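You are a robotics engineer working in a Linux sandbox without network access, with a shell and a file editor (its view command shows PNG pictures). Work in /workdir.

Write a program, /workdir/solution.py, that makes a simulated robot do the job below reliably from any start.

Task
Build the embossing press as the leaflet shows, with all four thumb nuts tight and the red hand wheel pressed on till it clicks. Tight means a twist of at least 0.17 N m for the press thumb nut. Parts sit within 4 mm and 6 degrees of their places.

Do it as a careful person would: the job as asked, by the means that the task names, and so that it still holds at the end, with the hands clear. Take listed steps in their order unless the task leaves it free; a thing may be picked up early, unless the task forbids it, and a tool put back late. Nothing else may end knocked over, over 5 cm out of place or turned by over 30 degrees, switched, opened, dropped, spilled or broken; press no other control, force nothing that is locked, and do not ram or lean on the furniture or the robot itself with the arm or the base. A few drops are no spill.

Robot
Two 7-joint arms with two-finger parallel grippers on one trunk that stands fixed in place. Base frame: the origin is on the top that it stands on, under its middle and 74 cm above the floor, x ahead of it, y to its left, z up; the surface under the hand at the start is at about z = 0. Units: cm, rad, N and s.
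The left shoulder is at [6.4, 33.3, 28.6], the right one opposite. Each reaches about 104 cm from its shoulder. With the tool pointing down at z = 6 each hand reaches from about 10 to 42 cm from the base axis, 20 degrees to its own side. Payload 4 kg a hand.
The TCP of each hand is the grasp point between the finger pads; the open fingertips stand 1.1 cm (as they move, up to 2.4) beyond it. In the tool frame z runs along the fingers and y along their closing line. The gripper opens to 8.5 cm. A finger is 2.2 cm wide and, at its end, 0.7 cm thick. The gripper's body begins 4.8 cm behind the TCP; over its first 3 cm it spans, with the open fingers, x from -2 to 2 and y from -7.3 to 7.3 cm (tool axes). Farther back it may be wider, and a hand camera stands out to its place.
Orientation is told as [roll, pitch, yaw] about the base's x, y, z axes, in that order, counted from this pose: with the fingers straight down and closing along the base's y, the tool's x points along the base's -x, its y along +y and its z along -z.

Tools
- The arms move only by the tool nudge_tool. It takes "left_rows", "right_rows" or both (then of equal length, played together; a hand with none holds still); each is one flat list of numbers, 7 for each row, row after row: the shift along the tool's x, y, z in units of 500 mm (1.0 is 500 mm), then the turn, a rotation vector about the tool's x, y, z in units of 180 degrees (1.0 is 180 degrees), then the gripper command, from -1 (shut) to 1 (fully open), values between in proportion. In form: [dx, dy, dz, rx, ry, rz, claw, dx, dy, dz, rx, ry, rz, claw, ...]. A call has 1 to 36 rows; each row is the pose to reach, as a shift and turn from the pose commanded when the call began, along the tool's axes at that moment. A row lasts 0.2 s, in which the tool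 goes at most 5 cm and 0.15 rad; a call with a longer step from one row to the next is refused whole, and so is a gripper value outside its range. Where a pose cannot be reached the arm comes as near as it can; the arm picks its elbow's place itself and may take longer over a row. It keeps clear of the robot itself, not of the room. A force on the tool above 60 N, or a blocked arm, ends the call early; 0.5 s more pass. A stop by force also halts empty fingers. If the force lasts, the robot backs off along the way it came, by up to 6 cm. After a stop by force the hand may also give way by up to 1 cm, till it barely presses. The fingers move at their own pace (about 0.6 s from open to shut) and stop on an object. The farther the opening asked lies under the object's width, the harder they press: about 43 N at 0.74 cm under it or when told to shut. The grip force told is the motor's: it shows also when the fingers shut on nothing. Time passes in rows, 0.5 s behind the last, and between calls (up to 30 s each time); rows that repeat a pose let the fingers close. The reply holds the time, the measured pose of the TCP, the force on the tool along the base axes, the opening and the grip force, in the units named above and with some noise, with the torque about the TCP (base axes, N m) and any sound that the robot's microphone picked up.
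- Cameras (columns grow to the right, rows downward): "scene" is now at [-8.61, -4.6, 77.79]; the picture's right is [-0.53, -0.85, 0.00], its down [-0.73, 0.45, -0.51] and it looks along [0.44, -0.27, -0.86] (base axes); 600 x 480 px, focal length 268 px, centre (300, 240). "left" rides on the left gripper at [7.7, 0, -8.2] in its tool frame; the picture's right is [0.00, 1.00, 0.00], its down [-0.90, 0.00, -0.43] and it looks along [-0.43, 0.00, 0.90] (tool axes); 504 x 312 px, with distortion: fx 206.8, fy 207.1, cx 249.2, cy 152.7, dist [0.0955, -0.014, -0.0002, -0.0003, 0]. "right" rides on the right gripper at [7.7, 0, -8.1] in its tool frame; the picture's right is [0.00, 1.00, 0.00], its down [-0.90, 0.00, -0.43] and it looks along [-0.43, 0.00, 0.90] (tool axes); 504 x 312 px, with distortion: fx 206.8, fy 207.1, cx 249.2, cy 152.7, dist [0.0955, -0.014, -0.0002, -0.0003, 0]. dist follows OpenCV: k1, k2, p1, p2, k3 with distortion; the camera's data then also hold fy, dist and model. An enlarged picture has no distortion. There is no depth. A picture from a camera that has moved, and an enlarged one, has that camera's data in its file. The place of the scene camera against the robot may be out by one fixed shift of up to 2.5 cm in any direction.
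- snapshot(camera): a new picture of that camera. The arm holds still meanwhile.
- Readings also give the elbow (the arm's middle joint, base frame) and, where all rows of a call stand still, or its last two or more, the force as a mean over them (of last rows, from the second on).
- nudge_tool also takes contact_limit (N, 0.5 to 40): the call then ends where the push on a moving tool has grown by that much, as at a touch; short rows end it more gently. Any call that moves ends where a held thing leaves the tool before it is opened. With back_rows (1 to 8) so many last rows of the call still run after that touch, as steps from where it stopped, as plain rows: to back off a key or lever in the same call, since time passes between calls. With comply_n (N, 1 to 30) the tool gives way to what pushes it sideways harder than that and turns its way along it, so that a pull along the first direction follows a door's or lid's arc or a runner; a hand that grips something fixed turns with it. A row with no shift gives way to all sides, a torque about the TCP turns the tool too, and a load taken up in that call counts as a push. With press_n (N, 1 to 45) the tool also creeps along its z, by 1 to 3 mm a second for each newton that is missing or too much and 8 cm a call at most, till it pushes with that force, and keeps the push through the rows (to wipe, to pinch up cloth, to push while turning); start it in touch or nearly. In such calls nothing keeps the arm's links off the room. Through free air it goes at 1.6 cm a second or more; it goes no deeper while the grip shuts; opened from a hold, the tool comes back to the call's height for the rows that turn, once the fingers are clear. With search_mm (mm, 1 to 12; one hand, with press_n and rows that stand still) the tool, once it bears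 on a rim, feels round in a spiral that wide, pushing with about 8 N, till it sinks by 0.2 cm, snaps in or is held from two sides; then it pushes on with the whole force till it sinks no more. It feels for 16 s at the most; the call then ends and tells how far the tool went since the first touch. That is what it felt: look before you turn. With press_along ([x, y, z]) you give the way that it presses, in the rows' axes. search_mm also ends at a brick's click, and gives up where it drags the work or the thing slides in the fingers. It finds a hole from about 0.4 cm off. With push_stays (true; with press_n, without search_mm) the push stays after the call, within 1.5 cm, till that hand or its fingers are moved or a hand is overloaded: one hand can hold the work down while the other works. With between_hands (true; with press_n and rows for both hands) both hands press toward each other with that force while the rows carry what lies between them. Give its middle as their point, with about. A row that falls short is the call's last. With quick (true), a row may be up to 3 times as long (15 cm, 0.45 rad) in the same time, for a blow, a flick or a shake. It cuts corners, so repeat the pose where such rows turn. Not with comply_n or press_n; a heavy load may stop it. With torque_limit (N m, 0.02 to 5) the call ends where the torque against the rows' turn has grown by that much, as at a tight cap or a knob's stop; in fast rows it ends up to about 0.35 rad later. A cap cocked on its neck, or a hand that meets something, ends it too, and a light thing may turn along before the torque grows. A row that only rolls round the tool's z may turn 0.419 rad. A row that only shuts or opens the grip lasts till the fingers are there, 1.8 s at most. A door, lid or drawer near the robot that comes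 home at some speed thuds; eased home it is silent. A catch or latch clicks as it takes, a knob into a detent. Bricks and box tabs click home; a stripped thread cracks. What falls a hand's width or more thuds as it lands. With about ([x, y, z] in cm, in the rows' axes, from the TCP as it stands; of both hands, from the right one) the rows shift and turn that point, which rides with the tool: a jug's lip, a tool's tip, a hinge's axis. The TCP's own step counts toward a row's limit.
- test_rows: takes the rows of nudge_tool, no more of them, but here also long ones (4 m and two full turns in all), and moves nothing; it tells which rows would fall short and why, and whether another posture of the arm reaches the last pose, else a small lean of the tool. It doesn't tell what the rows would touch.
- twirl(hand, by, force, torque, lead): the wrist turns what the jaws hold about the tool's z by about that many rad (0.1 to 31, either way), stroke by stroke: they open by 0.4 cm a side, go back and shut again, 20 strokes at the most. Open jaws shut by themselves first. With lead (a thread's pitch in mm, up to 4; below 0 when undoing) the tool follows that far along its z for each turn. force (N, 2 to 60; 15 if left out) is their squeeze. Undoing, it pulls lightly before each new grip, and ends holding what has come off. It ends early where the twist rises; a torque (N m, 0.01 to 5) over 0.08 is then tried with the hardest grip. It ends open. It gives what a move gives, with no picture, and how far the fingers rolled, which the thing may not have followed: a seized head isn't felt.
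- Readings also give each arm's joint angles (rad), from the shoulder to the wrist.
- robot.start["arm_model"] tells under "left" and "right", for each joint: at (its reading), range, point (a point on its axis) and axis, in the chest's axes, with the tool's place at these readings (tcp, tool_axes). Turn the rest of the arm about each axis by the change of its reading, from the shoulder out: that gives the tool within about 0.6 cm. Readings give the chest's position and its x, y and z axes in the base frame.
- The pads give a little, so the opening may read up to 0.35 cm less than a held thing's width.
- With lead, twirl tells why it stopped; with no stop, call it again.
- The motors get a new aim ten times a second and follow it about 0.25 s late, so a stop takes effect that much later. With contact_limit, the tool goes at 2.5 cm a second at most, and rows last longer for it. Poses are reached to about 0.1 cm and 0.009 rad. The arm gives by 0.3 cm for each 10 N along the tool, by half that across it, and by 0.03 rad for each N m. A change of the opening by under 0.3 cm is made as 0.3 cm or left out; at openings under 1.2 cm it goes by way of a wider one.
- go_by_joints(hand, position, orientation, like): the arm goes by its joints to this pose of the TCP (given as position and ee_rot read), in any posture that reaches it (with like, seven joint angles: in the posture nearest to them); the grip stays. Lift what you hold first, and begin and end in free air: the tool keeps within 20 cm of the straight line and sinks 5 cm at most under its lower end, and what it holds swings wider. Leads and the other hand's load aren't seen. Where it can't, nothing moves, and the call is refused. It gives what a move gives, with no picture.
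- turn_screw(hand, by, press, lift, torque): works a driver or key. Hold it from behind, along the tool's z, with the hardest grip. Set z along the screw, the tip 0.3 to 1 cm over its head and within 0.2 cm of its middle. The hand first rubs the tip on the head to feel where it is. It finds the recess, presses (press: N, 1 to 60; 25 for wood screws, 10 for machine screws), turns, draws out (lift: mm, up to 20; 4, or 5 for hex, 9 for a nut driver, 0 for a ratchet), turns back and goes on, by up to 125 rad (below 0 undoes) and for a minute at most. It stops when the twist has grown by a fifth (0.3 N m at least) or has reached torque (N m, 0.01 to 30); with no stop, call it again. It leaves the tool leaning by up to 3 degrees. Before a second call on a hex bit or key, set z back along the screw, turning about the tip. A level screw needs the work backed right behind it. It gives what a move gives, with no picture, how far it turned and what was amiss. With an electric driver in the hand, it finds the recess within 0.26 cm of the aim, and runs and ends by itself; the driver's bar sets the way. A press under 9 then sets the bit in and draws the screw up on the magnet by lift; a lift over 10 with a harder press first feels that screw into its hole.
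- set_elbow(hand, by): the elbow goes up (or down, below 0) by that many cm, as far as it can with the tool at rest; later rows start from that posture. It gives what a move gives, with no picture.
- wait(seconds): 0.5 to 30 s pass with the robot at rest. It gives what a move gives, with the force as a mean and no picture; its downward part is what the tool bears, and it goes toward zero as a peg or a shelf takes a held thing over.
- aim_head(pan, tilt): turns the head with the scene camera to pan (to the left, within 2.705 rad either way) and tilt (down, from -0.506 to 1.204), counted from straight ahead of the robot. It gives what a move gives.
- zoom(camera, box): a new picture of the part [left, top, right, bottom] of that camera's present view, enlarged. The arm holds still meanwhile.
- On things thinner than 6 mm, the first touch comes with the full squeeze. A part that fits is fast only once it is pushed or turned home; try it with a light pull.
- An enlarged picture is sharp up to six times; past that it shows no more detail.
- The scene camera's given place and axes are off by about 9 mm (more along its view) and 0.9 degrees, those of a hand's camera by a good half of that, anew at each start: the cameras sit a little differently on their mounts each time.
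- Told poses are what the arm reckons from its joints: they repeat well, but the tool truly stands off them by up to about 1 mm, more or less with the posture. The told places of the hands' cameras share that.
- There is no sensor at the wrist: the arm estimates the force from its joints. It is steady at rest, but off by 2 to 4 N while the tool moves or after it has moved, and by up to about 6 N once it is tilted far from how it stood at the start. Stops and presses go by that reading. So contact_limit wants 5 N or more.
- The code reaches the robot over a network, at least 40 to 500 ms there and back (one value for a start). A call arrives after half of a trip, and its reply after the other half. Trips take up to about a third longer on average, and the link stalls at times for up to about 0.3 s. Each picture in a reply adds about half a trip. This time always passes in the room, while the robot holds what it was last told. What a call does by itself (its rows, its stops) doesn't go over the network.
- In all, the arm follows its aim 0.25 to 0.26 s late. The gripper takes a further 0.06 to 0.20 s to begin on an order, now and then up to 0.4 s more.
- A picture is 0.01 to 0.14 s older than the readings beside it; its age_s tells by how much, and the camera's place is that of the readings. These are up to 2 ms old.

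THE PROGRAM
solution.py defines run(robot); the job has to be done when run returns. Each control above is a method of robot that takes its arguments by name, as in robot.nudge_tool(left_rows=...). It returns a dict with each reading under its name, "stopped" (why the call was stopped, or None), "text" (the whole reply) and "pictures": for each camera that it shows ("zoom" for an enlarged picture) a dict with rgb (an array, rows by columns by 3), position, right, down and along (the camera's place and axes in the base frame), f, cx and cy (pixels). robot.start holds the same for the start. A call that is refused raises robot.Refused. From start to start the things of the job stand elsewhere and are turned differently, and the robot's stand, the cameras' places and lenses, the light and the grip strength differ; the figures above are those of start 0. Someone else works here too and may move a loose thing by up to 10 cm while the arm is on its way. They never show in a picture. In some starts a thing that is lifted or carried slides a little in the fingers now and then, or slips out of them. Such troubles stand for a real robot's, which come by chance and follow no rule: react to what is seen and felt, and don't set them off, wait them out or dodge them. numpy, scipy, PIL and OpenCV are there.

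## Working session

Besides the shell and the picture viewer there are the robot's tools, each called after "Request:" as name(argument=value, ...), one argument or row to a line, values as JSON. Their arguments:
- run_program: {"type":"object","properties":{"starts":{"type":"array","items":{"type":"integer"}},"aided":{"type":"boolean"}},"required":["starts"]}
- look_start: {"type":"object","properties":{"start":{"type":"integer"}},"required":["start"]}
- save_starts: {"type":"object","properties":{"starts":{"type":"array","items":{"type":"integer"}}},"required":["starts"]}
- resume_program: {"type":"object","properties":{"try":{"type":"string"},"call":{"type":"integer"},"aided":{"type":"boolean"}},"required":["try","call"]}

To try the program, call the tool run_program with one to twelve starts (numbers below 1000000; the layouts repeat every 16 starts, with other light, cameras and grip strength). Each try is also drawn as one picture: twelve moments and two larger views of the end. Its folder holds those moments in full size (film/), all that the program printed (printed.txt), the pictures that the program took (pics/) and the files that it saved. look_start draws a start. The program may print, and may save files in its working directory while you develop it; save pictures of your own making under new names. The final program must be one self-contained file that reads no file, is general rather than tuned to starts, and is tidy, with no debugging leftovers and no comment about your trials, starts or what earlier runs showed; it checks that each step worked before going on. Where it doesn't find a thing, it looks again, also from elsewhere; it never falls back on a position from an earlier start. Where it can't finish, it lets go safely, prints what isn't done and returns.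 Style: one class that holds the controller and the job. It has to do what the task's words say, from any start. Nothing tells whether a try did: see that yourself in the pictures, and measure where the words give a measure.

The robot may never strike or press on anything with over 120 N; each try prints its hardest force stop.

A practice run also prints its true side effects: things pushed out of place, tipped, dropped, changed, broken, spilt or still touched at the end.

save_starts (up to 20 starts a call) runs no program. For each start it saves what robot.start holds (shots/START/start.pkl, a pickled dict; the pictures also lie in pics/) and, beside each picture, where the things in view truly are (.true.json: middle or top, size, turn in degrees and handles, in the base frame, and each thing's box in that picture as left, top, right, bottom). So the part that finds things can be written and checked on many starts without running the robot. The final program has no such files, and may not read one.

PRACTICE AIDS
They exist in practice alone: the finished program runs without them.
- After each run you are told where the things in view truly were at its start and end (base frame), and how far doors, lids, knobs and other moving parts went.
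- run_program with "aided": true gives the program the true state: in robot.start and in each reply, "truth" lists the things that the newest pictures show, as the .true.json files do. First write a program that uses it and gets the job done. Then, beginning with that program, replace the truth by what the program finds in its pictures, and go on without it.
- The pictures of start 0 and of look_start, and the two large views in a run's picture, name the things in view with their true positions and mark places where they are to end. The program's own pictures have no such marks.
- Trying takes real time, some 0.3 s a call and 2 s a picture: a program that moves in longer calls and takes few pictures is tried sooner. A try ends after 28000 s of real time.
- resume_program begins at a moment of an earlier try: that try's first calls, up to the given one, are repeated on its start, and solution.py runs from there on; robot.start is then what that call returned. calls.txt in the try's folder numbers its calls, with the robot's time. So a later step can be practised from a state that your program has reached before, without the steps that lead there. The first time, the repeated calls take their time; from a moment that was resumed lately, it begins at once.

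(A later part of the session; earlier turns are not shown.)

```bash
cd /workdir && cat src/c_kin.py src/d_vision.py
```

```text
# ---------------------------------------------------------------- arm kinematics

HAND_POINTS = np.array([[0, 0, 0, 1], [0, 0, -10, 1], [0, 0, -20, 1], [0, 0, -30, 1], [9, 0, -12, 1]])


def arm_from(model, chest):
    """The joint screws of one arm in the base frame, and the places of the robot's own uprights."""
    axes = unit(np.array(model["axis"], float) @ chest[:3, :3].T)
    tool_axes = Rotation.from_matrix(np.array(model["tool_axes"], float).T).as_matrix()
    points = apply(chest, model["point"])
    return Record(at=np.array(model["at"]), limits=np.array(model["range"]), axes=axes, points=points,
                  cross=np.array([np.cross(np.eye(3), a) for a in axes]), tool=chest @ pose(model["tcp"], tool_axes),
                  foot=points[0] * (1, 1, 0), posts=points[0] * np.array([[1, 1, 0], [1, -1, 0], [0, 0, 0]]))


def forward(arm, q):
    """Tool poses, joint points and joint axes for rows of joint angles."""
    T = np.tile(np.eye(4), (len(q), 1, 1))
    points, axes = np.empty((2, len(q), 7, 3))
    for j, K in enumerate(arm.cross):
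        points[:, j] = T[:, :3, :3] @ arm.points[j] + T[:, :3, 3]
        axes[:, j] = T[:, :3, :3] @ arm.axes[j]
        a = (q[:, j] - arm.at[j])[:, None, None]
        joint = np.tile(np.eye(4), (len(q), 1, 1))
        joint[:, :3, :3] += np.sin(a) * K + (1 - np.cos(a)) * (K @ K)
        joint[:, :3, 3] = arm.points[j] - joint[:, :3, :3] @ arm.points[j]
        T = T @ joint
    return T @ arm.tool, points, axes


def solve_joints(arm, goals, q, rounds):
    """Brings rows of joint angles to their goals with the third joint kept; also tells which arrived."""
    q = q.copy()
    for _ in range(rounds):
        T, points, axes = forward(arm, q)
        error = np.c_[(goals[:, :3, 3] - T[:, :3, 3]) / 30,
                      Rotation.from_matrix(goals[:, :3, :3] @ T[:, :3, :3].transpose(0, 2, 1)).as_rotvec()]
        size = np.linalg.norm(error, axis=1)
        if size.max() < 1e-3:
            break
        J = np.concatenate([np.cross(axes, T[:, None, :3, 3] - points) / 30, axes], axis=2)
        J[:, 2] = 0
        damping = (1e-4 + 0.05 * size ** 2)[:, None, None] * np.eye(6)
        q += (J @ np.linalg.solve(J.transpose(0, 2, 1) @ J + damping, error[..., None]))[..., 0].clip(-0.5, 0.5)
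    return wrap(q), size < 3e-3


def postures(arm, paths):
    """For each path of tool poses: the cost of the best elbow-up posture along it, and its first joint angles."""
    paths = np.asarray(paths)
    swivels = np.array([0.0, -0.35, 0.35, -0.8, 0.8])
    goals = np.repeat(paths, len(swivels), axis=0)
    q = np.zeros((len(goals), 7)) + [0, 0.4, 0, 1.6, 0, 1.15, 0]
    q[:, 2] = np.tile(swivels, len(paths))
    wrist = goals[:, 0, :3, 3] - 31 * goals[:, 0, :3, 2] - arm.foot
    T, points, axes = forward(arm, q)
    now = points[:, 5] - arm.foot
    q[:, 0] = wrap(np.arctan2(wrist[:, 1], wrist[:, 0]) - np.arctan2(now[:, 1], now[:, 0])) * np.sign(arm.axes[0, 2])
    T, points, axes = forward(arm, q)
    q[:, 6] = np.arctan2((np.cross(T[:, :3, 0], goals[:, 0, :3, 0]) * axes[:, 6]).sum(axis=1),
                         (T[:, :3, 0] * goals[:, 0, :3, 0]).sum(axis=1))
    cost = 0.3 * np.abs(q[:, 2])
    worst = np.full(len(q), np.inf)
    for k in range(paths.shape[1]):
        before = q
        q, arrived = solve_joints(arm, goals[:, k], q, 14)
        if k == 0:
            first = q
        else:
            arrived &= np.abs(q - before).max(axis=1) < 2.0
        room = np.minimum(q - arm.limits[:, 0], arm.limits[:, 1] - q)
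        room[:, 3] = np.minimum(2.5 * (arm.limits[3, 1] - q[:, 3]), 0.7 * (q[:, 3] - 0.2))
        room[:, 5] = np.minimum(2 * room[:, 5], q[:, 5] + 0.4)
        worst = np.minimum(worst, np.where(arrived, room.min(axis=1), -1))
    cost = np.where(worst > 0.1, cost + 3 * np.maximum(0.7 - worst, 0) ** 2 / 0.36, np.inf).reshape(len(paths), -1)
    best = cost.argmin(axis=1)
    near = apart((HAND_POINTS @ paths.swapaxes(2, 3))[..., None, :], arm.posts).min(axis=(1, 2, 3))
    cost = cost.min(axis=1) + np.where(near > 10.5, 0.5 * np.maximum(14 - near, 0), np.inf)
    return cost, first.reshape(len(paths), -1, 7)[np.arange(len(paths)), best]


def leeway(arm, q, poses):
    """How far the joints keep from their limits while the tool goes through close-lying poses."""
    q, least = np.array([q]), np.inf
    for T in poses:
        reached, arrived = solve_joints(arm, T[None], q, 8)
        q = q + wrap(reached - q)
        room = np.minimum(q - arm.limits[:, 0], arm.limits[:, 1] - q)[0, [1, 3, 5, 6]].min()
        least = min(least, room if arrived[0] else -1)
    return least


def routes(start, goal, n=25):
    """Straight ways between two tool poses: turning either way round, directly or by way of pointing straight down."""
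    shares = np.linspace(0, 1, n)
    leans = [vector_of(inv(hanging(T)) @ T)[3:] for T in (start, goal)]
    swing = wrap(heading(goal) - heading(start))
    for part, angle in itertools.product((1.0, 0.3), (swing, swing - 2 * np.pi * np.sign(swing))):
        yield np.array([flat(*start[:3, 3] + s * (goal - start)[:3, 3], heading(start) + s * angle) @ DOWN
                        @ turn(leans[0] * ramp(s, part, 0) + leans[1] * ramp(s, 1 - part, 1), 1) for s in shares])


# ---------------------------------------------------------------- vision: colours, edges and model fitting

BINS = 8


def ramp(x, zero, one):
    return np.clip((x - zero) / (one - zero), 0, 1)


def log_colour(rgb):
    """Redness, yellowness and brightness."""
    r, g, b = np.moveaxis(np.log(cv2.GaussianBlur(rgb.astype(np.float32), (0, 0), 0.8) + 8), -1, 0)
    return np.stack([r - g, g - b, g], axis=-1)


def wood_colour(rgb):
    """The colour of the wooden top in a wide picture; it serves as the white balance."""
    c = log_colour(rgb).reshape(-1, 3)
    c = c[c[:, 2] > np.median(c[:, 2]) - 0.4]
    warmth = c[:, 0] + c[:, 1]
    return np.median(c[warmth > np.median(warmth)], axis=0)


def colour_maps(rgb, wood):
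    u, v, light = np.moveaxis(log_colour(rgb) - wood + (0.15, 0.21, 0), -1, 0)
    grey = ramp(np.hypot(u, v), 0.19, 0.12)
    glare = ramp(rgb[..., :2].min(axis=-1).astype(float), 235, 248) * ramp(v, 0.0, 0.1)
    return {"teal": ramp(u, -0.12, -0.25),
            "orange": ramp(u, 0.26, 0.35) * ramp(v, 0.08, 0.16) * ramp(v - u, 0.12, 0.02),
            "red": ramp(u, 0.22, 0.38) * ramp(v, 0.14, 0.06),
            "brass": np.maximum(ramp(v, 0.33, 0.48) * ramp(v - u, 0.15, 0.3), glare),
            "light": grey * ramp(light, -0.55, -0.25),
            "dark": grey * ramp(light, 0.05, -0.2) * ramp(v, 0.04, 0.0),
            "black": grey * ramp(light, -0.4, -0.7),
            "wood": ramp(np.hypot(u - 0.16, v - 0.23), 0.19, 0.12)}


def camera_pose(picture):
    axes = Rotation.from_matrix(np.c_[picture["right"], picture["down"], picture["along"]]).as_matrix()
    return pose(picture["position"], axes)


def make_view(picture, lens, wood, screens=()):
    """A picture made ready for fitting. lens corrects the camera's told pose; screens are (shape, pose) in front."""
    rgb, told = np.asarray(picture["rgb"]), camera_pose(picture)
    tone = 16 * np.sqrt(cv2.GaussianBlur(rgb.astype(np.float32), (0, 0), 0.8) + 10)
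    return Record(rgb=rgb, tone=tone, told=told, camera=told @ lens, f=picture["f"], screens=list(screens),
                  centre=np.array([picture["cx"], picture["cy"]]) - 0.5, size=np.array(rgb.shape[1::-1]),
                  colours=colour_maps(rgb, wood), edges={})


def project(view, points):
    p = apply(inv(view.camera), points)
    return p[..., :2] / np.maximum(p[..., 2:], 0.5) * view.f + view.centre


def ground_points(view, pixels, z):
    rays = np.c_[(pixels - view.centre) / view.f, np.ones(len(pixels))] @ view.camera[:3, :3].T
    return view.camera[:3, 3] + rays * (z - view.camera[2, 3]) / np.minimum(rays[:, 2:], -1e-3)


def inside(view, pixels, margin=2):
    return ((pixels > margin) & (pixels < view.size - 1 - margin)).all(axis=-1)


def sample(image, pixels, *layer):
    x, y = (np.clip(pixels[..., k] + 0.5, 0, image.shape[-1 - k] - 1).astype(int) for k in (0, 1))
    return image[(*layer, y, x)]


def edge_maps(view, blur):
    """Edge strength by direction, spread over about blur pixels."""
    blur = int(np.clip(round(blur), 0, 12))
    if "fine" not in view.edges:
        gx, gy = (cv2.Sobel(view.tone, cv2.CV_32F, *d, scale=0.125) for d in ((1, 0), (0, 1)))
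        xx, yy, xy = (gx * gx).sum(axis=2), (gy * gy).sum(axis=2), (gx * gy).sum(axis=2)
        size, doubled = np.maximum(np.sqrt(xx + yy) - 1.0, 0), np.arctan2(-2 * xy, yy - xx)
        view.edges["fine"] = [size / (size + 5) * np.maximum(np.cos(doubled - 2 * np.pi * k / BINS), 0) ** 2
                              for k in range(BINS)]
    if blur not in view.edges:
        disc = cv2.getStructuringElement(cv2.MORPH_ELLIPSE, (2 * (blur // 2) + 1,) * 2)
        maps = np.array([cv2.GaussianBlur(cv2.dilate(m, disc), (0, 0), 0.5 + blur / 2) for m in view.edges["fine"]])
        view.edges[blur] = maps - 0.5 * maps.mean(axis=0)
    return view.edges[blur]


def facing(shape, index, eye):
    """Which edge points face an eye given in the shape's frame (one eye, or rows of them)."""
    a, b = (eye @ n[index].T > (n[index] * shape.points[index]).sum(axis=1) for n in (shape.n1, shape.n2))
    return np.where(shape.smooth[index], a != b, a | b)


def in_sight(view, points, blockers):
    seen = inside(view, project(view, points))
    for shape, T in [*blockers, *view.screens]:
        seen[seen] = ~hidden(shape, T, view.camera[:3, 3], points[seen])
    return seen


def visible_edges(view, shape, T, blockers):
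    index = np.flatnonzero(facing(shape, slice(None), apply(inv(T), view.camera[:3, 3])))
    return index[in_sight(view, apply(T, shape.points[index]), [(shape, T), *blockers])]


def pose_scores(view, part, poses, index, core, blur):
    """How well the part, at each of the poses, explains the edges and colours of the view."""
    shape, maps, out = part.shape, edge_maps(view, blur), []
    points = np.r_[shape.points[index], shape.points[index] + shape.along[index], core].astype(np.float32)
    n = len(index)
    for chunk in np.array_split(inv(view.camera) @ poses, 1 + len(poses) * len(points) // 400000):
        p = points @ chunk[:, :3, :3].transpose(0, 2, 1).astype(np.float32) + chunk[:, None, :3, 3].astype(np.float32)
        pixels = p[..., :2] / np.maximum(p[..., 2:], 0.5) * np.float32(view.f) + view.centre.astype(np.float32)
        run = pixels[:, n:2 * n] - pixels[:, :n]
        eyes = -np.einsum("nij,ni->nj", chunk[:, :3, :3], chunk[:, :3, 3])
        weight = np.hypot(run[..., 0], run[..., 1]) * facing(shape, index, eyes)
        direction = np.rint(np.arctan2(run[..., 1], run[..., 0]) * (BINS / np.pi)).astype(int) % BINS
        edge = sample(maps, pixels[:, :n], direction) * inside(view, pixels[:, :n])
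        colour = sample(view.colours[part.colour], pixels[:, 2 * n:]).mean(axis=1) if len(core) else 1.0
        out.append((weight * edge).sum(axis=1) / (weight.sum(axis=1) + 1e-6) * (0.15 + 0.85 * colour))
    return np.concatenate(out)


def stepped(T, about, vectors):
    """The poses that T takes after steps (rows of shift and rotation) in the frame about."""
    steps = np.tile(np.eye(4), (len(vectors), 1, 1))
    steps[:, :3, :3], steps[:, :3, 3] = Rotation.from_rotvec(vectors[:, 3:]).as_matrix(), vectors[:, :3]
    return about @ steps @ inv(about) @ T


def search_pose(views, part, T, about, spread, blockers):
    """Coarse search near T by rounds of sampling; gives the best step, in units of spread."""
    random = np.random.default_rng(0)
    radius = np.linalg.norm(apply(inv(about) @ T, part.shape.corners), axis=1).max()
    reach = max(spread[:2].max(), 0.6 * radius * spread[3:].max())
    prepared = []
    for view in views:
        index = random.permutation(visible_edges(view, part.shape, T, blockers))[:250]
        core = part.core[in_sight(view, apply(T, part.core), blockers)]
        prepared.append((view, index, core, reach * view.f / np.linalg.norm(view.camera[:3, 3] - T[:3, 3])))
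    best, scale = np.zeros((1, 6)), 1.0
    while scale == 1 or scale * max(p[3] for p in prepared) > 0.7:
        tries = np.r_[best, best[random.integers(len(best), size=900)] + scale * random.normal(size=(900, 6))]
        poses = stepped(T, about, tries * spread)
        score = sum(pose_scores(view, part, poses, index, core, 0.5 * scale * pixels)
                    for view, index, core, pixels in prepared)
        best = tries[np.argsort(-score * np.exp(-0.006 * (tries ** 2).sum(axis=1)))[:30]]
        scale *= 0.4
    return best[0]


def match_edges(view, shape, T, index, reach):
    """For edge points of a shape: their picture normals, how far along them an edge lies, its strength, a weight."""
    pixels = project(view, apply(T, shape.points[index]))
    run = project(view, apply(T, shape.points[index] + shape.along[index])) - pixels
    tangent = unit(run)
    normal = tangent[:, ::-1] * (1, -1)
    steps = np.arange(-int(reach) - 3, int(reach) + 4)
    profile = 0
    for side in (-1.5, 0, 1.5):
        at = (pixels[:, None] + steps[:, None] * normal[:, None] + side * tangent[:, None]).astype(np.float32)
        profile = profile + cv2.remap(view.tone, at[..., 0], at[..., 1], cv2.INTER_LINEAR,
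                                      borderMode=cv2.BORDER_REPLICATE)
    slope = np.linalg.norm(profile[:, 2:] - profile[:, :-2], axis=2) / 6
    before, middle, after, steps = slope[:, :-2], slope[:, 1:-1], slope[:, 2:], steps[2:-2]
    merit = np.sqrt(middle) * (middle >= before) * (middle > after) * np.exp(-0.5 * (steps / (0.6 * reach)) ** 2)
    pick = np.arange(len(index)), merit.argmax(axis=1)
    a, b, c = before[pick], middle[pick], after[pick]
    offset = steps[pick[1]] + np.clip(0.5 * (a - c) / np.minimum(a - 2 * b + c, -1e-6), -0.5, 0.5)
    return normal, offset, ramp(b, 1.0, 6.0) * (merit[pick] > 0), np.minimum(np.linalg.norm(run, axis=1), 8)


def fit_pose(views, part, T, spread, about=None, blockers=(), search=True):
    """Fits the part's pose, expected within spread (three shifts, three turns in the frame about) of T.
    support is the share of its edges that were found; score and trust weigh in the colour, much and a little, and
    are about 1 for a clear sighting; evidence also grows with the length of the edges."""
    shape, start = part.shape, T
    spread = np.maximum(np.array(spread, float), 1e-5)
    about = pose(apply(T, part.core.mean(axis=0))) if about is None else about
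    x = search_pose(views, part, T, about, spread, blockers) if search else np.zeros(6)
    for round_, reach in enumerate((5, 4, 3, 2.5, 2, 2)):
        poses = stepped(start, about, np.r_[[x], x + 0.01 * np.eye(6)] * spread)
        T = poses[0]
        if round_ % 3 == 0:
            edges = [visible_edges(view, shape, T, blockers) for view in views]
        rows = []
        for view, index in zip(views, edges):
            if len(index):
                normal, *found = match_edges(view, shape, T, index, reach)
                pixels = np.array([project(view, apply(P, shape.points[index])) for P in poses])
                rows.append(np.column_stack([((pixels[1:] - pixels[0]) * normal).sum(axis=2).T / 0.01, *found]))
        if not rows:
            return Record(pose=start, support=0.0, score=0.0, trust=0.0, evidence=0.0, step=np.zeros(6))
        rows = np.vstack(rows)
        J, (offset, strength, length) = rows[:, :6], rows[:, 6:].T
        dx = np.zeros(6)
        for _ in range(5):
            weight = strength * length / 25 / (1 + ((offset - J @ dx) / (0.35 * reach)) ** 2) ** 1.5
            dx = np.linalg.solve((J.T * weight) @ J + np.eye(6), (J.T * weight) @ offset - x)
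        x = x + dx
    T = stepped(start, about, x[None] * spread)[0]
    support = (length * strength * np.exp(-0.5 * ((offset - J @ dx) / 1.5) ** 2)).sum() / length.sum()
    core = apply(T, part.core)
    colours = np.concatenate([sample(view.colours[part.colour], project(view, core[in_sight(view, core, blockers)]))
                              for view in views])
    colour = colours.mean() if len(colours) else 0.5
    return Record(pose=T, support=support, score=support * (0.15 + 0.85 * colour) / part.sure,
                  trust=support * (0.6 + 0.4 * colour) / part.sure,
                  evidence=length.sum() * (support * (0.6 + 0.4 * colour) / part.sure - 0.55), step=x * spread)


def track(views, part, T, spread, about=None, blockers=(), wide=None):
    """Fits a part close to where it was; a pose in the wide range is taken only if it fits much better."""
    best = fit_pose(views, part, T, spread, about, blockers, search=False)
    for scope, lead in ((spread, 1.05), (wide or 4 * np.array(spread), 1.22)):
        if best.support < 0.92 / lead:
            fit = fit_pose(views, part, T, scope, about, blockers)
            best = fit if fit.support > lead * best.support else best
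    return best


def spot(view, part, rest, area, count):
    """The likeliest places of a part anywhere in the view. rest is its pose on the origin; area tests places."""
    random = np.random.default_rng(0)
    middle = apply(rest, part.core.mean(axis=0))
    radius = np.linalg.norm(apply(rest, part.shape.corners) - middle, axis=1).max()
    pitch = np.clip(0.13 * radius, 0.3, 0.9)
    pixels_per_cm = view.f / (view.camera[2, 3] - middle[2])
    stride = max(1.0, pitch * pixels_per_cm)
    pixels = np.stack(np.meshgrid(*(np.arange(0, n - 1, stride) for n in view.size)), axis=-1).reshape(-1, 2)
    near_colour = cv2.GaussianBlur(view.colours[part.colour].astype(np.float32), (0, 0), 0.3 * radius * pixels_per_cm)
    places = ground_points(view, pixels[sample(near_colour, pixels) > 0.15], middle[2])
    places = places[area(places)]
    places = places[in_sight(view, places, [])]
    if not len(places):
        return []
    repeats = part.repeats if abs(rest[2, 2]) > 0.99 else 1
    yaws = np.arange(0, 2 * np.pi / repeats, 1.3 * pitch / radius) if repeats else [0.0]
    poses = np.tile([turn(Z, yaw) @ shift(*-middle) @ rest for yaw in yaws], (len(places), 1, 1))
    poses[:, :3, 3] += np.repeat(places, len(yaws), axis=0)
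    core = part.core @ poses[:, :3, :3].transpose(0, 2, 1) + poses[:, None, :3, 3]
    poses = poses[sample(view.colours[part.colour], project(view, core)).mean(axis=1) > 0.5]
    if not len(poses):
        return []
    outline = np.unique(np.concatenate([visible_edges(view, part.shape, T, []) for T in random.choice(poses, 6)]))
    outline = random.permutation(outline)
    for points, keep in ((60, 3000), (300, 400)):
        poses = poses[np.argsort(-pose_scores(view, part, poses, outline[:points], part.core, stride))[:keep]]
    found = []
    while len(poses) and len(found) < count:
        found.append(fit_pose([view], part, poses[0], (pitch, pitch, 0, 0, 0, pitch / radius * (len(yaws) > 1))))
        turned = (poses[:, :3, :2] * poses[0, :3, :2]).sum(axis=1).min(axis=1) < 0.8
        poses = poses[turned | (apart(poses[:, :3, 3], poses[0, :3, 3]) > min(radius, 3.0))]
    return sorted(found, key=lambda fit: -fit.score)


def spot_tumbled(views, part, near, blockers, count):
    """The likeliest poses of a part over a place, at any height and turned any way, as views from two sides show it."""
    random, core = np.random.default_rng(0), part.core - part.core.mean(axis=0)
    radius = np.linalg.norm(core, axis=1).max()
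    places = near * (1, 1, 0) + random.uniform((-1, -1, 0), 1, (40000, 3)) * (4 + radius / 2, 4 + radius / 2, 14)
    for shape, T in blockers:
        places = places[depth_in(shape.solids, apply(inv(T), places)) < -0.2]
    colour = np.ones(len(places))
    for view in views:
        blur = 0.5 * radius * view.f / np.linalg.norm(view.camera[:3, 3] - near)
        colour *= sample(cv2.GaussianBlur(view.colours[part.colour].astype(np.float32), (0, 0), blur),
                         project(view, places)) * in_sight(view, places, blockers)
    places = places[np.argsort(-colour)[:int(40 + 25 * radius ** 2)]]
    poses = np.tile(np.eye(4), (100000, 1, 1))
    poses[:, :3, :3] = Rotation.random(len(poses), random).as_matrix()
    poses[:, :3, 3] = random.choice(places, len(poses)) + random.normal(0, 0.2, (len(poses), 3))
    points = core @ poses[:, :3, :3].swapaxes(1, 2) + poses[:, None, :3, 3]
    colour = sum(sample(view.colours[part.colour], project(view, points)).mean(axis=1) for view in views)
    poses = poses[np.argsort(-colour)[:20000]] @ pose(-part.core.mean(axis=0))
    edges = random.permutation(len(part.shape.points))
    pixels = radius * views[0].f / np.linalg.norm(views[0].camera[:3, 3] - near)
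    for points, keep in ((160, 2000), (900, count)):
        score = sum(pose_scores(view, part, poses, edges[:points], part.core, 0.25 * pixels) for view in views)
        poses = poses[np.argsort(-score)[:keep]]
    return [fit_pose(views, part, T, (0.3, 0.3, 0.4, 0.15, 0.15, 0.15) + 0.06 * radius * np.r_[1, 1, 1, 0, 0, 0],
                     blockers=blockers) for T in poses]


def label_evidence(view, T):
    """Above zero if the label's place on a base at T is warmer in colour than the plate beside it."""
    warmth, tones = log_colour(view.rgb)[..., :2].sum(axis=-1), []
    for x in (np.linspace(-3, 3, 9), (-5.6, -4.6, 4.6, 5.6)):
        points = apply(T, grid(x, (-5.8, -6.55), [1.4]))
        points = points[in_sight(view, points, [(KINDS["base"].shape, T)])]
        if len(points) < 4:
            return 0.0
        tones.append(np.median(sample(warmth, project(view, points))))
    return tones[0] - tones[1] - 0.08


def star_evidence(views, T):
    """Above zero if stars show on the upper face of a die at T, below zero if that face is seen to be plain."""
    strengths = []
    for view in views:
        index = visible_edges(view, STARS, T, [])
        index = index[STARS.points[index, 2] > 0.42]
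        if len(index) > 100:
            strengths.append(match_edges(view, STARS, T, index, 2)[2].mean())
    return max(strengths) - 0.3 if strengths else 0.0


def calibration(sightings):
    """The correction of the hand camera's told pose, from rounds of (told pose, base pose as the camera saw it)."""
    marks = np.r_[grid((-7, 7), (-7, 7), [1.4]), [(x, y, ROD_TOP) for x, y in RODS]]

    def bearings(T):
        p = apply(T, marks)
        return (p[:, :2] / p[:, 2:]).ravel()

    def errors(x):
        misses = [bearings(inv(told @ step(x[:6])) @ flat(*place[:2], 0, place[2])) - bearings(seen)
                  for place, views in zip(x[6:].reshape(-1, 3), sightings) for told, seen in views]
        return np.r_[np.concatenate(misses) / 0.002, x[:3] / 0.6, x[3:6] / 0.02]

    first = [told @ seen for told, seen in (views[0] for views in sightings)]
    guess = np.r_[np.zeros(6), np.ravel([(*T[:2, 3], yaw_of(T)) for T in first])]
    x = least_squares(errors, guess, loss="soft_l1", x_scale="jac").x
    return step(x[:6]), flat(*x[-3:-1], 0, x[-1]), np.median(np.abs(errors(x))) * 0.002
```

```bash
cd /workdir && cat src/e_steps.py; sed -n 1,300p src/f_job.py
```

```text
# ---------------------------------------------------------------- how each part is held and where it goes

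QUARTER = np.pi / 2
STEEPEST = np.cos(np.radians(68))
ALL_ROUND = np.arange(12) * np.pi / 6


def grip(width, level, tips, yaws, places=((0, 0),), tilts=(0.0,), play=1.2):
    """Tool poses in the part's frame. The pads close across width at the height level, the fingertips reach down
    to tips, and the jaws come with play to spare."""
    poses = []
    for place, yaw, tilt in itertools.product(places, yaws, tilts):
        axes = (turn(Z, yaw) @ turn(Y, tilt) @ DOWN)[:3, :3]
        bite = (level - tips - 1.1 * abs(np.sin(tilt))) / np.cos(tilt)
        poses.append(pose((*place, level) + axes[:, 2] * (bite - tip_length(width)), axes))
    return Record(width=width, opening=min(OPEN, width + play), poses=poses)


ALONG_X, ALONG_Y, LEANS = (-QUARTER, QUARTER), (0, np.pi), (0, -0.2, 0.2, -0.36, 0.36)
GRIPS = {
    "wall ends": grip(6.6, 3.5, 2.0, ALONG_X, [(0, -4.9), (0, 4.9)], (*LEANS, -0.6, 0.6), play=2),
    "wall faces": grip(0.94, 3.2, 1.7, ALONG_Y, [(0, -4.81), (0, 4.81)], (0, -0.12, 0.12), play=1.6),
    "frame": grip(7.2, 7.7, 6.6, ALONG_Y, tilts=LEANS),
    "steel roller": grip(3.0, 0, -0.9, ALONG_Y, tilts=LEANS[:3]),
    "bed": grip(5.6, 0.5, 0.1, ALONG_X, [(0, 6.9)], LEANS[:3], play=0.9),
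    "die": grip(4.8, 0.25, 0.1, ALONG_X, [(0, -0.35), (0, 0.35)], LEANS[:3], play=0.9),
    "drive roller": grip(3.0, 0, -0.9, ALONG_Y, tilts=LEANS[:3]),
    "block": grip(2.1, 1.7, 1.15, ALONG_X, tilts=LEANS[:3]),
    "top plate": grip(0.98, 2.1, 1.05, ALONG_X, tilts=(*LEANS, -0.6, 0.6), play=1.6),
    "nut": grip(2.35, 0.9, 0.35, ALL_ROUND),
    "wheel": grip(5.2, 1.25, 0.12, ALL_ROUND, tilts=(np.pi / 4,)),
}


# Other ways to hold a part that has fallen or lies hemmed in: the closing axis, the width, where the pads can sit.
ROLLER_PINCHES = [(Y, 3.0, grid((-2.2, 0, 2.2), [0], [0])), (X, 6.46, [(0, 0, 1.85)]),
                  (Y, 1.2, grid((-4.7, 4.7), [0], [0.6]))]
PINCHES = {
    "frame": [(X, 1.37, grid([0], (-2.6, 2.6), (1, 4.4, 7.8))), (Y, 7.2, grid([0], [0], (1.2, 4.4, 7.6)))],
    "steel roller": ROLLER_PINCHES,
    "bed": [(X, 5.6, grid([0], (-6.5, -3, 0, 3, 6.5), [0.5])), (Y, 0.76, [(0, -7.12, 1.08)]),
            (Z, 1.0, grid([0], (-2, 4), [0.5]))],
    "die": [(axis, width, [(0, 0, 0.2)]) for axis, width in ((X, 4.8), (Y, 3.2), (Z, 0.44))],
    "drive roller": ROLLER_PINCHES,
    "block": [(X, 2.1, [(0, 0, 1.3)]), (Y, 2.2, grid((-0.85, 0, 0.85), [0], [1.6])), (Z, 2.2, [(0, 0, 1.1)])],
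    "top plate": [(Y, 7.4, grid((-3, 0, 3), [0], [0.4])), (X, 0.98, [(0, 0, 2.3)]), (Y, 4.64, [(0, 0, 2.3)]),
                  (Z, 0.8, grid((-3.5, 3.5), (-2, 2), [0.4]))],
    "nut": [(axis, width, [(0, 0, 0.9)]) for axis, width in ((X, 2.3), (Y, 2.3))] + [(Z, 1.4, [(0, 0, 0.7)])],
    "wheel": [(axis, width, [(0, 0, 1.25)]) for axis, width in ((X, 5.1), (Y, 5.1), (Z, 2.2))],
}


def spare_grips(name, T, bite):
    """Grips that reach up to bite past the pads' places on a part lying anyhow at T, each with the pose (on the
    origin) into which it can turn the part."""
    shape = KINDS[name].shape

    def grounded(P):
        return shift(*-centre_of(name, P)[:2], -apply(P, shape.corners)[:, 2].min()) @ P

    for line, width, centres in PINCHES[name]:
        axis, opening = T[:3, :3] @ line, min(OPEN, width + 1.0)
        fallen = np.arctan2(np.cross(T[:3, 2], Z) @ axis, T[2, 2]) * (line is not Z)
        down, sag = unit(axis[2] * axis - Z), (width / 2 + 1.3) * abs(axis[2])
        for angle in {0.0, np.clip(fallen, -1.7, 1.7) * (abs(fallen) > 0.3)}:
            turned = grounded(turn(axis, angle) @ T)
            downs, poses = np.array([down, turn(axis, -angle)[:3, :3] @ down]), []
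            for centre, tilt, side in itertools.product(centres, np.linspace(-1, 1, 9), SIDES):
                fingers = turn(axis, tilt - angle / 2)[:3, :3] @ down
                axes = np.c_[np.cross(side * axis, fingers), side * axis, fingers]
                depths = [min(apply(P, centre)[2] - sag - 0.1, bite) for P in (grounded(T), turned)]
                if (downs @ fingers).min() * down[2] < -STEEPEST and min(depths) > -0.1:
                    tip = np.linalg.lstsq(downs, depths - 1.1 * np.abs(downs @ axes[:, 0]), rcond=0.05)[0]
                    poses.append(inv(T) @ pose(apply(T, centre) + tip - fingers * tip_length(width), axes))
            poses = [G for G in poses if clearance(hand_shape(opening), G, shape, np.eye(4)) > 0]
            if poses:
                yield Record(width=width, opening=opening, poses=poses), turned


def likeness(a, b):
    """How much two grips at tool poses a and b are bound to meet the same trouble."""
    gap = apart(a[:3, 3], b[:3, 3])
    return (gap < 4 and abs(a[:3, 1] @ b[:3, 1]) > 0.9) * (3 + 2 * (gap < 1.2) + 2 * (np.abs(a - b).max() < 0.15))


def seat(name, T, entry=0.0, home=0.25):
    """A part's place in the press. It goes in along its own -z, first meets the press entry cm before the end,
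    and is in once it is within home."""
    return Record(name=name, pose=T, entry=entry, home=home)


POCKET = shift(0, -5.05, 0.6)
SEATS = [*(seat("frame", shift(s * 4.1, 0, 1.4), 11.2) for s in SIDES),
         seat("steel roller", shift(z=3.3), 7.5),
         seat("bed", shift(z=4.8), 0.5),
         seat("die", shift(z=4.8) @ POCKET, 0.4),
         seat("drive roller", shift(z=7.3), 3.5),
         *(seat("block", shift(s * 4.1, 0, 7.85), 2.35) for s in SIDES),
         seat("top plate", shift(z=10.2), 2.4, home=0.12),
         *(seat("nut", shift(*RODS[k], 10.95), 1.65, home=1.0) for k in (0, 3, 1, 2)),
         seat("wheel", shift(5.7, 0, 7.3) @ turn(Y, QUARTER), 1.75, home=0.45)]
FIRM = ("base", "frame", "top plate")
NEEDED = {name: max(1, sum(s.name == name for s in SEATS)) for name in KINDS}


def new_thing(name, T, score):
    """A part on the table. lost: it has to be looked for; seat: where it is built in; home: where it first lay;
    origin: where it was taken; tried: the tool poses from which it has been approached."""
    return Record(name=name, pose=T, score=score, lost=False, seat=None, home=T, origin=T, in_hand=None, tried=[])


def twins(name, T):
    """The poses in which a part looks the same as at T."""
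    repeats = KINDS[name].repeats or 12
    return [T @ turn(Z, 2 * np.pi * k / repeats) for k in range(repeats)]


def misfit(name, T, place):
    """How a part at T stands off a place: sideways, along the place's z, and by what angle."""
    roll, D = KINDS[name].roll, inv(place) @ T
    angles = [np.linalg.norm(vector_of(P)[3:]) if roll is None else angle_between(P[:3, roll], np.eye(3)[roll])
              for P in twins(name, D)]
    return np.hypot(*D[:2, 3]), D[2, 3], min(angles)


def centre_of(name, T):
    return apply(T, KINDS[name].core.mean(axis=0))


def middle_of(thing):
    return centre_of(thing.name, thing.pose)


def corners_of(thing):
    return apply(thing.pose, KINDS[thing.name].shape.corners)


@functools.cache
def outline_of(name):
    return make_shape([padded(KINDS[name].shape.corners, 0.2)], spacing=5)


def covers(a, b):
    """Whether the middle of thing b lies within the outline of thing a."""
    corners, p = KINDS[a.name].shape.corners, apply(inv(a.pose), middle_of(b))
    return np.all((p > corners.min(axis=0) - (1, 1, 9)) & (p < corners.max(axis=0) + (1, 1, 9)))


def settled(name, T):
    """A fitted pose, set exactly on the table, the tray's floor or the part's holder where it lies that close."""
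    part = KINDS[name]
    if part.roll == 0:
        T = pose(T[:3, 3], np.c_[T[:3, 0], unit(np.cross(Z, T[:3, 0])), unit(Z - T[2, 0] * T[:3, 0])])
    elif part.roll == 2:
        T = T @ turn(Z, np.arctan2(T[2, 1], T[2, 0]))
    levels = np.array([0.0, 0.6, part.rest - part.lies[0][2, 3]])
    gaps = levels - apply(T, part.shape.corners)[:, 2].min()
    gap = gaps[np.abs(gaps).argmin()]
    return shift(z=gap * (abs(gap) < 0.3)) @ T


# ---------------------------------------------------------------- the controller and the job

HANDS = ("left", "right")
ROW_UNITS = np.array([50, 50, 50, np.pi, np.pi, np.pi])
SAFE_HEIGHT = 21.0
RIM_HEIGHT = 2.0
TRIES = 16
NUT_TORQUE = 0.25


class PressBuilder:
    """Finds the kit with a hand camera and builds the press step by step. A step that goes wrong raises
    RuntimeError and is then tried afresh."""

    def __init__(self, robot):
        self.robot, self.state = robot, robot.start
        chest = pose(self.state["chest position"], Rotation.from_matrix(np.transpose(self.state["chest axes"])).as_matrix())
        self.arms = {hand: arm_from(self.state["arm_model"][hand], chest) for hand in HANDS}
        self.opening = {hand: OPEN for hand in HANDS}
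        scene = self.state["pictures"]["scene"]
        self.middle = scene["position"] - scene["along"] * scene["position"][2] / scene["along"][2]
        self.hand, self.helper = sorted(HANDS, key=lambda hand: apart(self.arms[hand].foot, self.middle))
        self.arm = self.arms[self.hand]
        self.foot = self.arm.foot
        self.middle[0] = max(self.middle[0], self.foot[0] + 22)
        first = self.state["pictures"][self.hand]
        self.optics = Record(f=first["f"], centre=np.array([first["cx"], first["cy"]]), dist=first["dist"],
                             size=np.array(first["rgb"].shape[1::-1]), mount=inv(self.tool()) @ camera_pose(first))
        self.lens, self.wood, self.rounds = np.eye(4), None, []
        self.things, self.press, self.station = [], None, None
        self.held, self.grips, self.heard = None, None, ""

    # ------------------------------------------------------------ moving

    def order(self, name, **arguments):
        """Gives the robot an order; tells why it stopped early, if it did."""
        self.state = getattr(self.robot, name)(**arguments)
        self.heard += "".join(line for line in self.state["text"].splitlines() if line.startswith("heard"))
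        if self.press and "passed its limit" in self.state["text"]:
            self.press.lost = True
        if self.held and ("left the tool" in self.state["text"] or self.width() < self.grips.width - 0.7):
            thing, self.held = self.held, None
            thing.pose, thing.lost = self.tool() @ thing.in_hand, True
            raise RuntimeError(f"the {thing.name} slipped out of the fingers")
        return self.state["stopped"]

    def reading(self, name, hand=None):
        return np.array(self.state[f"{hand or self.hand}_{name}"], float)

    def width(self):
        return float(self.reading("grip_width"))

    def tool(self, hand=None):
        axes = Rotation.from_euler("xyz", self.reading("ee_rot", hand)).as_matrix()
        return pose(self.reading("position", hand), axes) @ DOWN

    def follow(self, poses, hand=None, **feel):
        """Plays tool poses as rows. With options that feel for a touch, it tells whether there was one."""
        hand = hand or self.hand
        start, claw = self.tool(hand), 2 * self.opening[hand] / OPEN - 1
        while poses:
            steps = [vector_of(inv(start) @ T) for T in poses[:36]]
            rows = [np.r_[v / ROW_UNITS, claw] for v in itertools.takewhile(lambda v: v[3:] @ v[3:] < 8, steps)]
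            stopped = self.order("nudge_tool", **{f"{hand}_rows": np.ravel(rows).tolist()}, **feel)
            if stopped and not feel:
                raise RuntimeError(stopped)
            if stopped:
                return True
            start, poses = poses[len(rows) - 1], poses[len(rows):]
        return False

    def move(self, goal, pace=3.0, hand=None, **feel):
        return self.follow(between(self.tool(hand), goal, pace) + [goal], hand, **feel)

    def glide(self, way, **options):
        return self.move(pose(way) @ self.tool(), **options)

    def push(self, way, force, **options):
        self.follow([self.tool()] * 12, press_n=force, press_along=(way @ self.tool()[:3, :3]).tolist(), **options)

    def settle(self, goal, pace=1.0):
        """Moves in free air, and corrects what is left over."""
        for _ in range(3):
            self.move(goal, pace)
            miss = vector_of(inv(self.tool()) @ goal)
            if np.linalg.norm(miss[:3]) < 0.025 and np.linalg.norm(miss[3:]) < 0.003:
                break
        if np.linalg.norm(miss[:3]) > 0.3 or np.linalg.norm(miss[3:]) > 0.04:
            raise RuntimeError("the arm fell short of a pose")

    def jaws(self, opening, hand=None):
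        self.opening[hand or self.hand] = opening
        self.follow([self.tool(hand)], hand)

    def rise(self, height, hand=None):
        here = self.tool(hand)
        if here[2, 3] < height - 0.3:
            self.move(shift(z=height - here[2, 3]) @ here, hand=hand)

    def approach(self, goal, pace=3.0, hand=None):
        """Moves among the things on the table, ready to stop at a touch."""
        if self.move(goal, pace, hand, contact_limit=14):
            raise RuntimeError("the hand met something")

    def swing(self, hand, goal, joints):
        """Goes to a pose by the joints; tells whether the arm found a way."""
        try:
            stopped = self.order("go_by_joints", hand=hand, position=goal[:3, 3].tolist(), like=joints.tolist(),
                                 orientation=Rotation.from_matrix((goal @ DOWN)[:3, :3]).as_euler("xyz").tolist())
        except self.robot.Refused:
            return False
        if stopped:
            raise RuntimeError(stopped)
        return True

    def travel(self, goal, then=(), hand=None, opening=None):
        """Goes up and over everything to a pose, in a posture that also suits the poses that follow."""
        hand = hand or self.hand
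        arm, height = self.arms[hand], SAFE_HEIGHT
        if self.held:
            load = apply(self.held.in_hand, KINDS[self.held.name].shape.corners)
            height += max(0, np.linalg.norm(load, axis=1).max() - 4)
        lifted = shift(z=max(0, height - goal[2, 3])) @ goal
        for above in (lifted, hanging(lifted)):
            cost, joints = postures(arm, [[above, goal, *then]])
            if np.isfinite(cost[0]):
                break
        else:
            raise RuntimeError("a pose is out of reach")
        self.rise(height, hand)
        if not self.swing(hand, above, joints[0]):
            for T in (hanging(self.tool(hand)), hanging(above), above):
                if not self.swing(hand, T, joints[0] if T is above else postures(arm, [[T]])[1][0]):
                    self.move(T, hand=hand)
        if np.linalg.norm((self.tool(hand) - above)[:3, 3]) > 1.5:
            raise RuntimeError("the arm did not arrive")
        if opening is not None:
            self.opening[hand] = opening
        (self.move if goal[2, 3] > SAFE_HEIGHT - 3 else self.approach)(goal, hand=hand)

    def headroom(self, poses):
        """How much higher each tool pose must be for the hand and its part to pass over everything."""
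        shape = KINDS[self.held.name].shape
        body = np.r_[hand_shape(OPEN).points[::5], apply(self.held.in_hand, shape.points[::3])]
        points = body @ poses[:, :3, :3].transpose(0, 2, 1) + poses[:, None, :3, 3]
        ground = np.full(points.shape[:2], RIM_HEIGHT)
        for thing in self.things:
            if thing is not self.held:
                level = on_table(thing.pose)
                p = apply(inv(level), points)[..., :2]
                for solid in joined([(KINDS[thing.name].shape, inv(level) @ thing.pose)]).solids:
                    over = ((p > solid.low[:2] - 1.8) & (p < solid.high[:2] + 1.8)).all(axis=-1)
                    ground[over] = np.maximum(ground[over], solid.high[2])
        return (ground + 1.0 - points[..., 2]).max(axis=1)

    def carry(self, goal):
        """Brings the held part to a tool pose, no higher than the things on the way ask for."""
        thing, start = self.held, self.tool()
        if self.glide(1.5 * Z, pace=0.5, contact_limit=13):
            self.move(start, pace=0.5)
            thing.lost = True
            self.let_go(6 * Z)
            raise RuntimeError(f"the {thing.name} is stuck")
        for poses in [] if self.press.lost else routes(self.tool(), goal):
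            needed, k = poses[:, 2, 3] + self.headroom(poses), np.arange(len(poses))
            poses[:, 2, 3] = (needed - 2.5 * np.maximum(np.abs(k[:, None] - k) - 1, 0)).max(axis=1)
            if leeway(self.arm, self.reading("joint angles"), poses) > 0.05:
                first = 0 if poses[0, 2, 3] > self.tool()[2, 3] else 1
                self.follow(along([self.tool(), *poses[first:], goal], 3.0) + [goal])
                return
        self.travel(goal)

    # ------------------------------------------------------------ seeing

    def look(self, points):
        """A picture from the working hand, enlarged to hold the points."""
        optics = self.optics
        p = apply(inv(self.tool() @ optics.mount @ self.lens), points)
        xy = p[:, :2] / np.maximum(p[:, 2:], 0.5)
        r2 = np.minimum((xy ** 2).sum(axis=1, keepdims=True), 2.5)
        pixels = xy * (1 + optics.dist[0] * r2 + optics.dist[1] * r2 ** 2) * optics.f + optics.centre
        low, high = np.clip([pixels.min(axis=0) - 8, pixels.max(axis=0) + 8], 0, optics.size)
        half = optics.size / 2 * max(0.2, *(high - low) / optics.size)
        middle = np.clip((low + high) / 2, half, optics.size - half)
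        reply = self.robot.zoom(camera=self.hand, box=np.rint([*middle - half, *middle + half]).astype(int).tolist())
        picture = reply["pictures"]["zoom"]
        if self.wood is None:
            self.wood = wood_colour(picture["rgb"])
        view = make_view(picture, self.lens, self.wood, [(hand_shape(round(min(OPEN, self.width()), 1)), self.tool())])
        view.tool = view.told @ inv(optics.mount)
        return view

    def look_at(self, target, distance, radius, blockers=(), unlike=()):
        """Brings the camera over a place, past the blockers and away from the views unlike, and takes a picture that
        wide around it. Gives None if the place is out of reach."""
        eye = self.optics.mount
        axes = [(turn(Z, yaw) @ turn(Y, 0.445 - lean) @ DOWN)[:3, :3] for lean in (0.1, 0.3, 0.55) for yaw in ALL_ROUND]
        eyes = np.array([target - distance * R @ eye[:3, 2] for R in axes])
        poses = [pose(place - R @ eye[:3, 3], R) for place, R in zip(eyes, axes)]
        cost, joints = postures(self.arm, [[T] for T in poses])
        cost += 0.2 * np.abs(joints - self.reading("joint angles")).max(axis=1) + np.repeat([0, 0.2, 1], len(ALL_ROUND))
        for view in unlike:
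            cost += 3 * np.exp(-(apart(eyes, view.camera[:3, 3]) / 14) ** 2)
        for shape, T in blockers:
            cost += [3 * hidden(shape, T, place, target + ring(1.5, 0, n=6)).mean() for place in eyes]
        while np.isfinite(cost.min()):
            try:
                self.travel(poses[cost.argmin()], opening=OPEN)
            except RuntimeError:
                cost[apart(eyes, eyes[cost.argmin()]) < 12] = np.inf
            else:
                return self.look(target + ring(radius, 0))
        return None

    def model(self, thing):
        """What a thing looks like now: the base goes with the firm parts that are built on it."""
        if thing is not self.press:
            return KINDS[thing.name]
        firm = [(KINDS[t.name].shape, t.seat.pose) for t in self.things if t.seat and t.name in FIRM]
        return Record(**{**vars(KINDS["base"]), "shape": joined(firm), "sure": 0.68 if firm[1:] else 0.85})

    def around(self, thing, place=None):
        """The shapes and poses of the other things near a thing, or near a place."""
        place = middle_of(thing) if place is None else place
        return [(KINDS[t.name].shape, t.pose) for t in self.things
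                if t is not thing and not t.lost and apart(middle_of(t), place) < 22
                and not (thing is self.press and t.seat and t.name in FIRM)]

    def set_pose(self, thing, T):
        """Notes where a thing is; what is built on the base goes with it."""
        thing.pose = T
        if thing is self.press:
            for other in self.things:
                if other.seat:
                    other.pose = T @ other.seat.pose

    def in_work_area(self, places):
        clear = apart(places[:, None], self.arm.posts).min(axis=1, initial=np.inf) > 9
        return clear & (apart(places, self.middle) < 65) & (places[:, 0] > 0)

    def sweep(self):
        """Places from which the whole work area is seen."""
        bearing = np.arctan2(*(self.middle - self.foot)[1::-1])
        places = [self.foot + turn(Z, bearing + a)[:3, 0] * r for r in (33, 55) for a in (0, -0.8, 0.8, -1.5, 1.5)]
        return [place for place in places if place[0] > 0]

    def note(self, view, names):
        """Spots parts of these kinds in their trays, and keeps the likeliest sightings that do not overlap."""
        seen = [t for t in self.things if t.name in names]
        kept = [t for t in self.things if t.name not in names]
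        for name in names:
            for fit in spot(view, KINDS[name], shift(z=KINDS[name].rest), self.in_work_area, NEEDED[name] + 2):
                seen.append(new_thing(name, fit.pose, fit.score))
        for thing in sorted(seen, key=lambda t: -t.score + 0.3 * (t.name == "nut")):
            if (thing.score > 0.7 and self.count(thing.name, kept) < NEEDED[thing.name]
                    and not any(covers(t, thing) or covers(thing, t) for t in kept)):
                kept.append(thing)
        self.things = kept

    def count(self, name, things=None):
        return sum(t.name == name for t in (self.things if things is None else things))

    def survey(self, names, first):
        """Looks over the table, from the first places on, until all parts of these kinds have been seen."""
        for k, target in enumerate([*first, *self.sweep()[:5]]):
            wanted = [name for name in names if k < len(first) or self.count(name) < NEEDED[name]]
            view = self.look_at(target * (1, 1, 0), 40, 20) if wanted else None
            if view:
                self.note(view, wanted)

    def sightings(self, thing, view, levels, area):
        """The likeliest poses of a thing in a view, however it lies on tops at these levels, leaving out what is
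        known to be something else."""
        part = self.model(thing)
        known = [(outline_of(t.name), t.pose) for t in self.things
                 if t is not thing and not t.lost and KINDS[t.name].colour == part.colour]

        def free(places):
            return area(places) & in_sight(view, places, known)

        fits = [fit for level in levels for lie in part.lies for fit in spot(view, part, shift(z=level) @ lie, free, 2)]
        return sorted(fits, key=lambda fit: -fit.score)

    def examine(self, thing, guess):
        """Looks at a place from two sides and gives the best fit of the thing there, level or leaning."""
        part, middle = self.model(thing), centre_of(thing.name, guess)
        corners, blockers, views = apply(guess, part.shape.corners), self.around(thing, middle), []
        for _ in range(2):
            views.append(self.look_at(middle, 30, np.linalg.norm(corners - middle, axis=1).max() + 2.5, blockers, views))
            if views[-1] is None:
                return None
        guesses = [guess] + [fit.pose for view in views for fit in
                             self.sightings(thing, view, [corners[:, 2].min()], lambda p: apart(p, middle) < 3.5)[:4]]
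        fits = [fit_pose(views, part, T, (0.5, 0.5, 0.6, lean, lean, 0.1), blockers=blockers)
                for T in guesses for lean in (0, 0.15)]
        best = fits[np.argmax([fit.evidence for fit in fits] * np.tile([1, 0.85], len(guesses)))]
        if best.trust < 0.95 and thing is not self.press:
            best = max(best, *spot_tumbled(views, part, middle, blockers, 8), key=lambda fit: fit.evidence)
```

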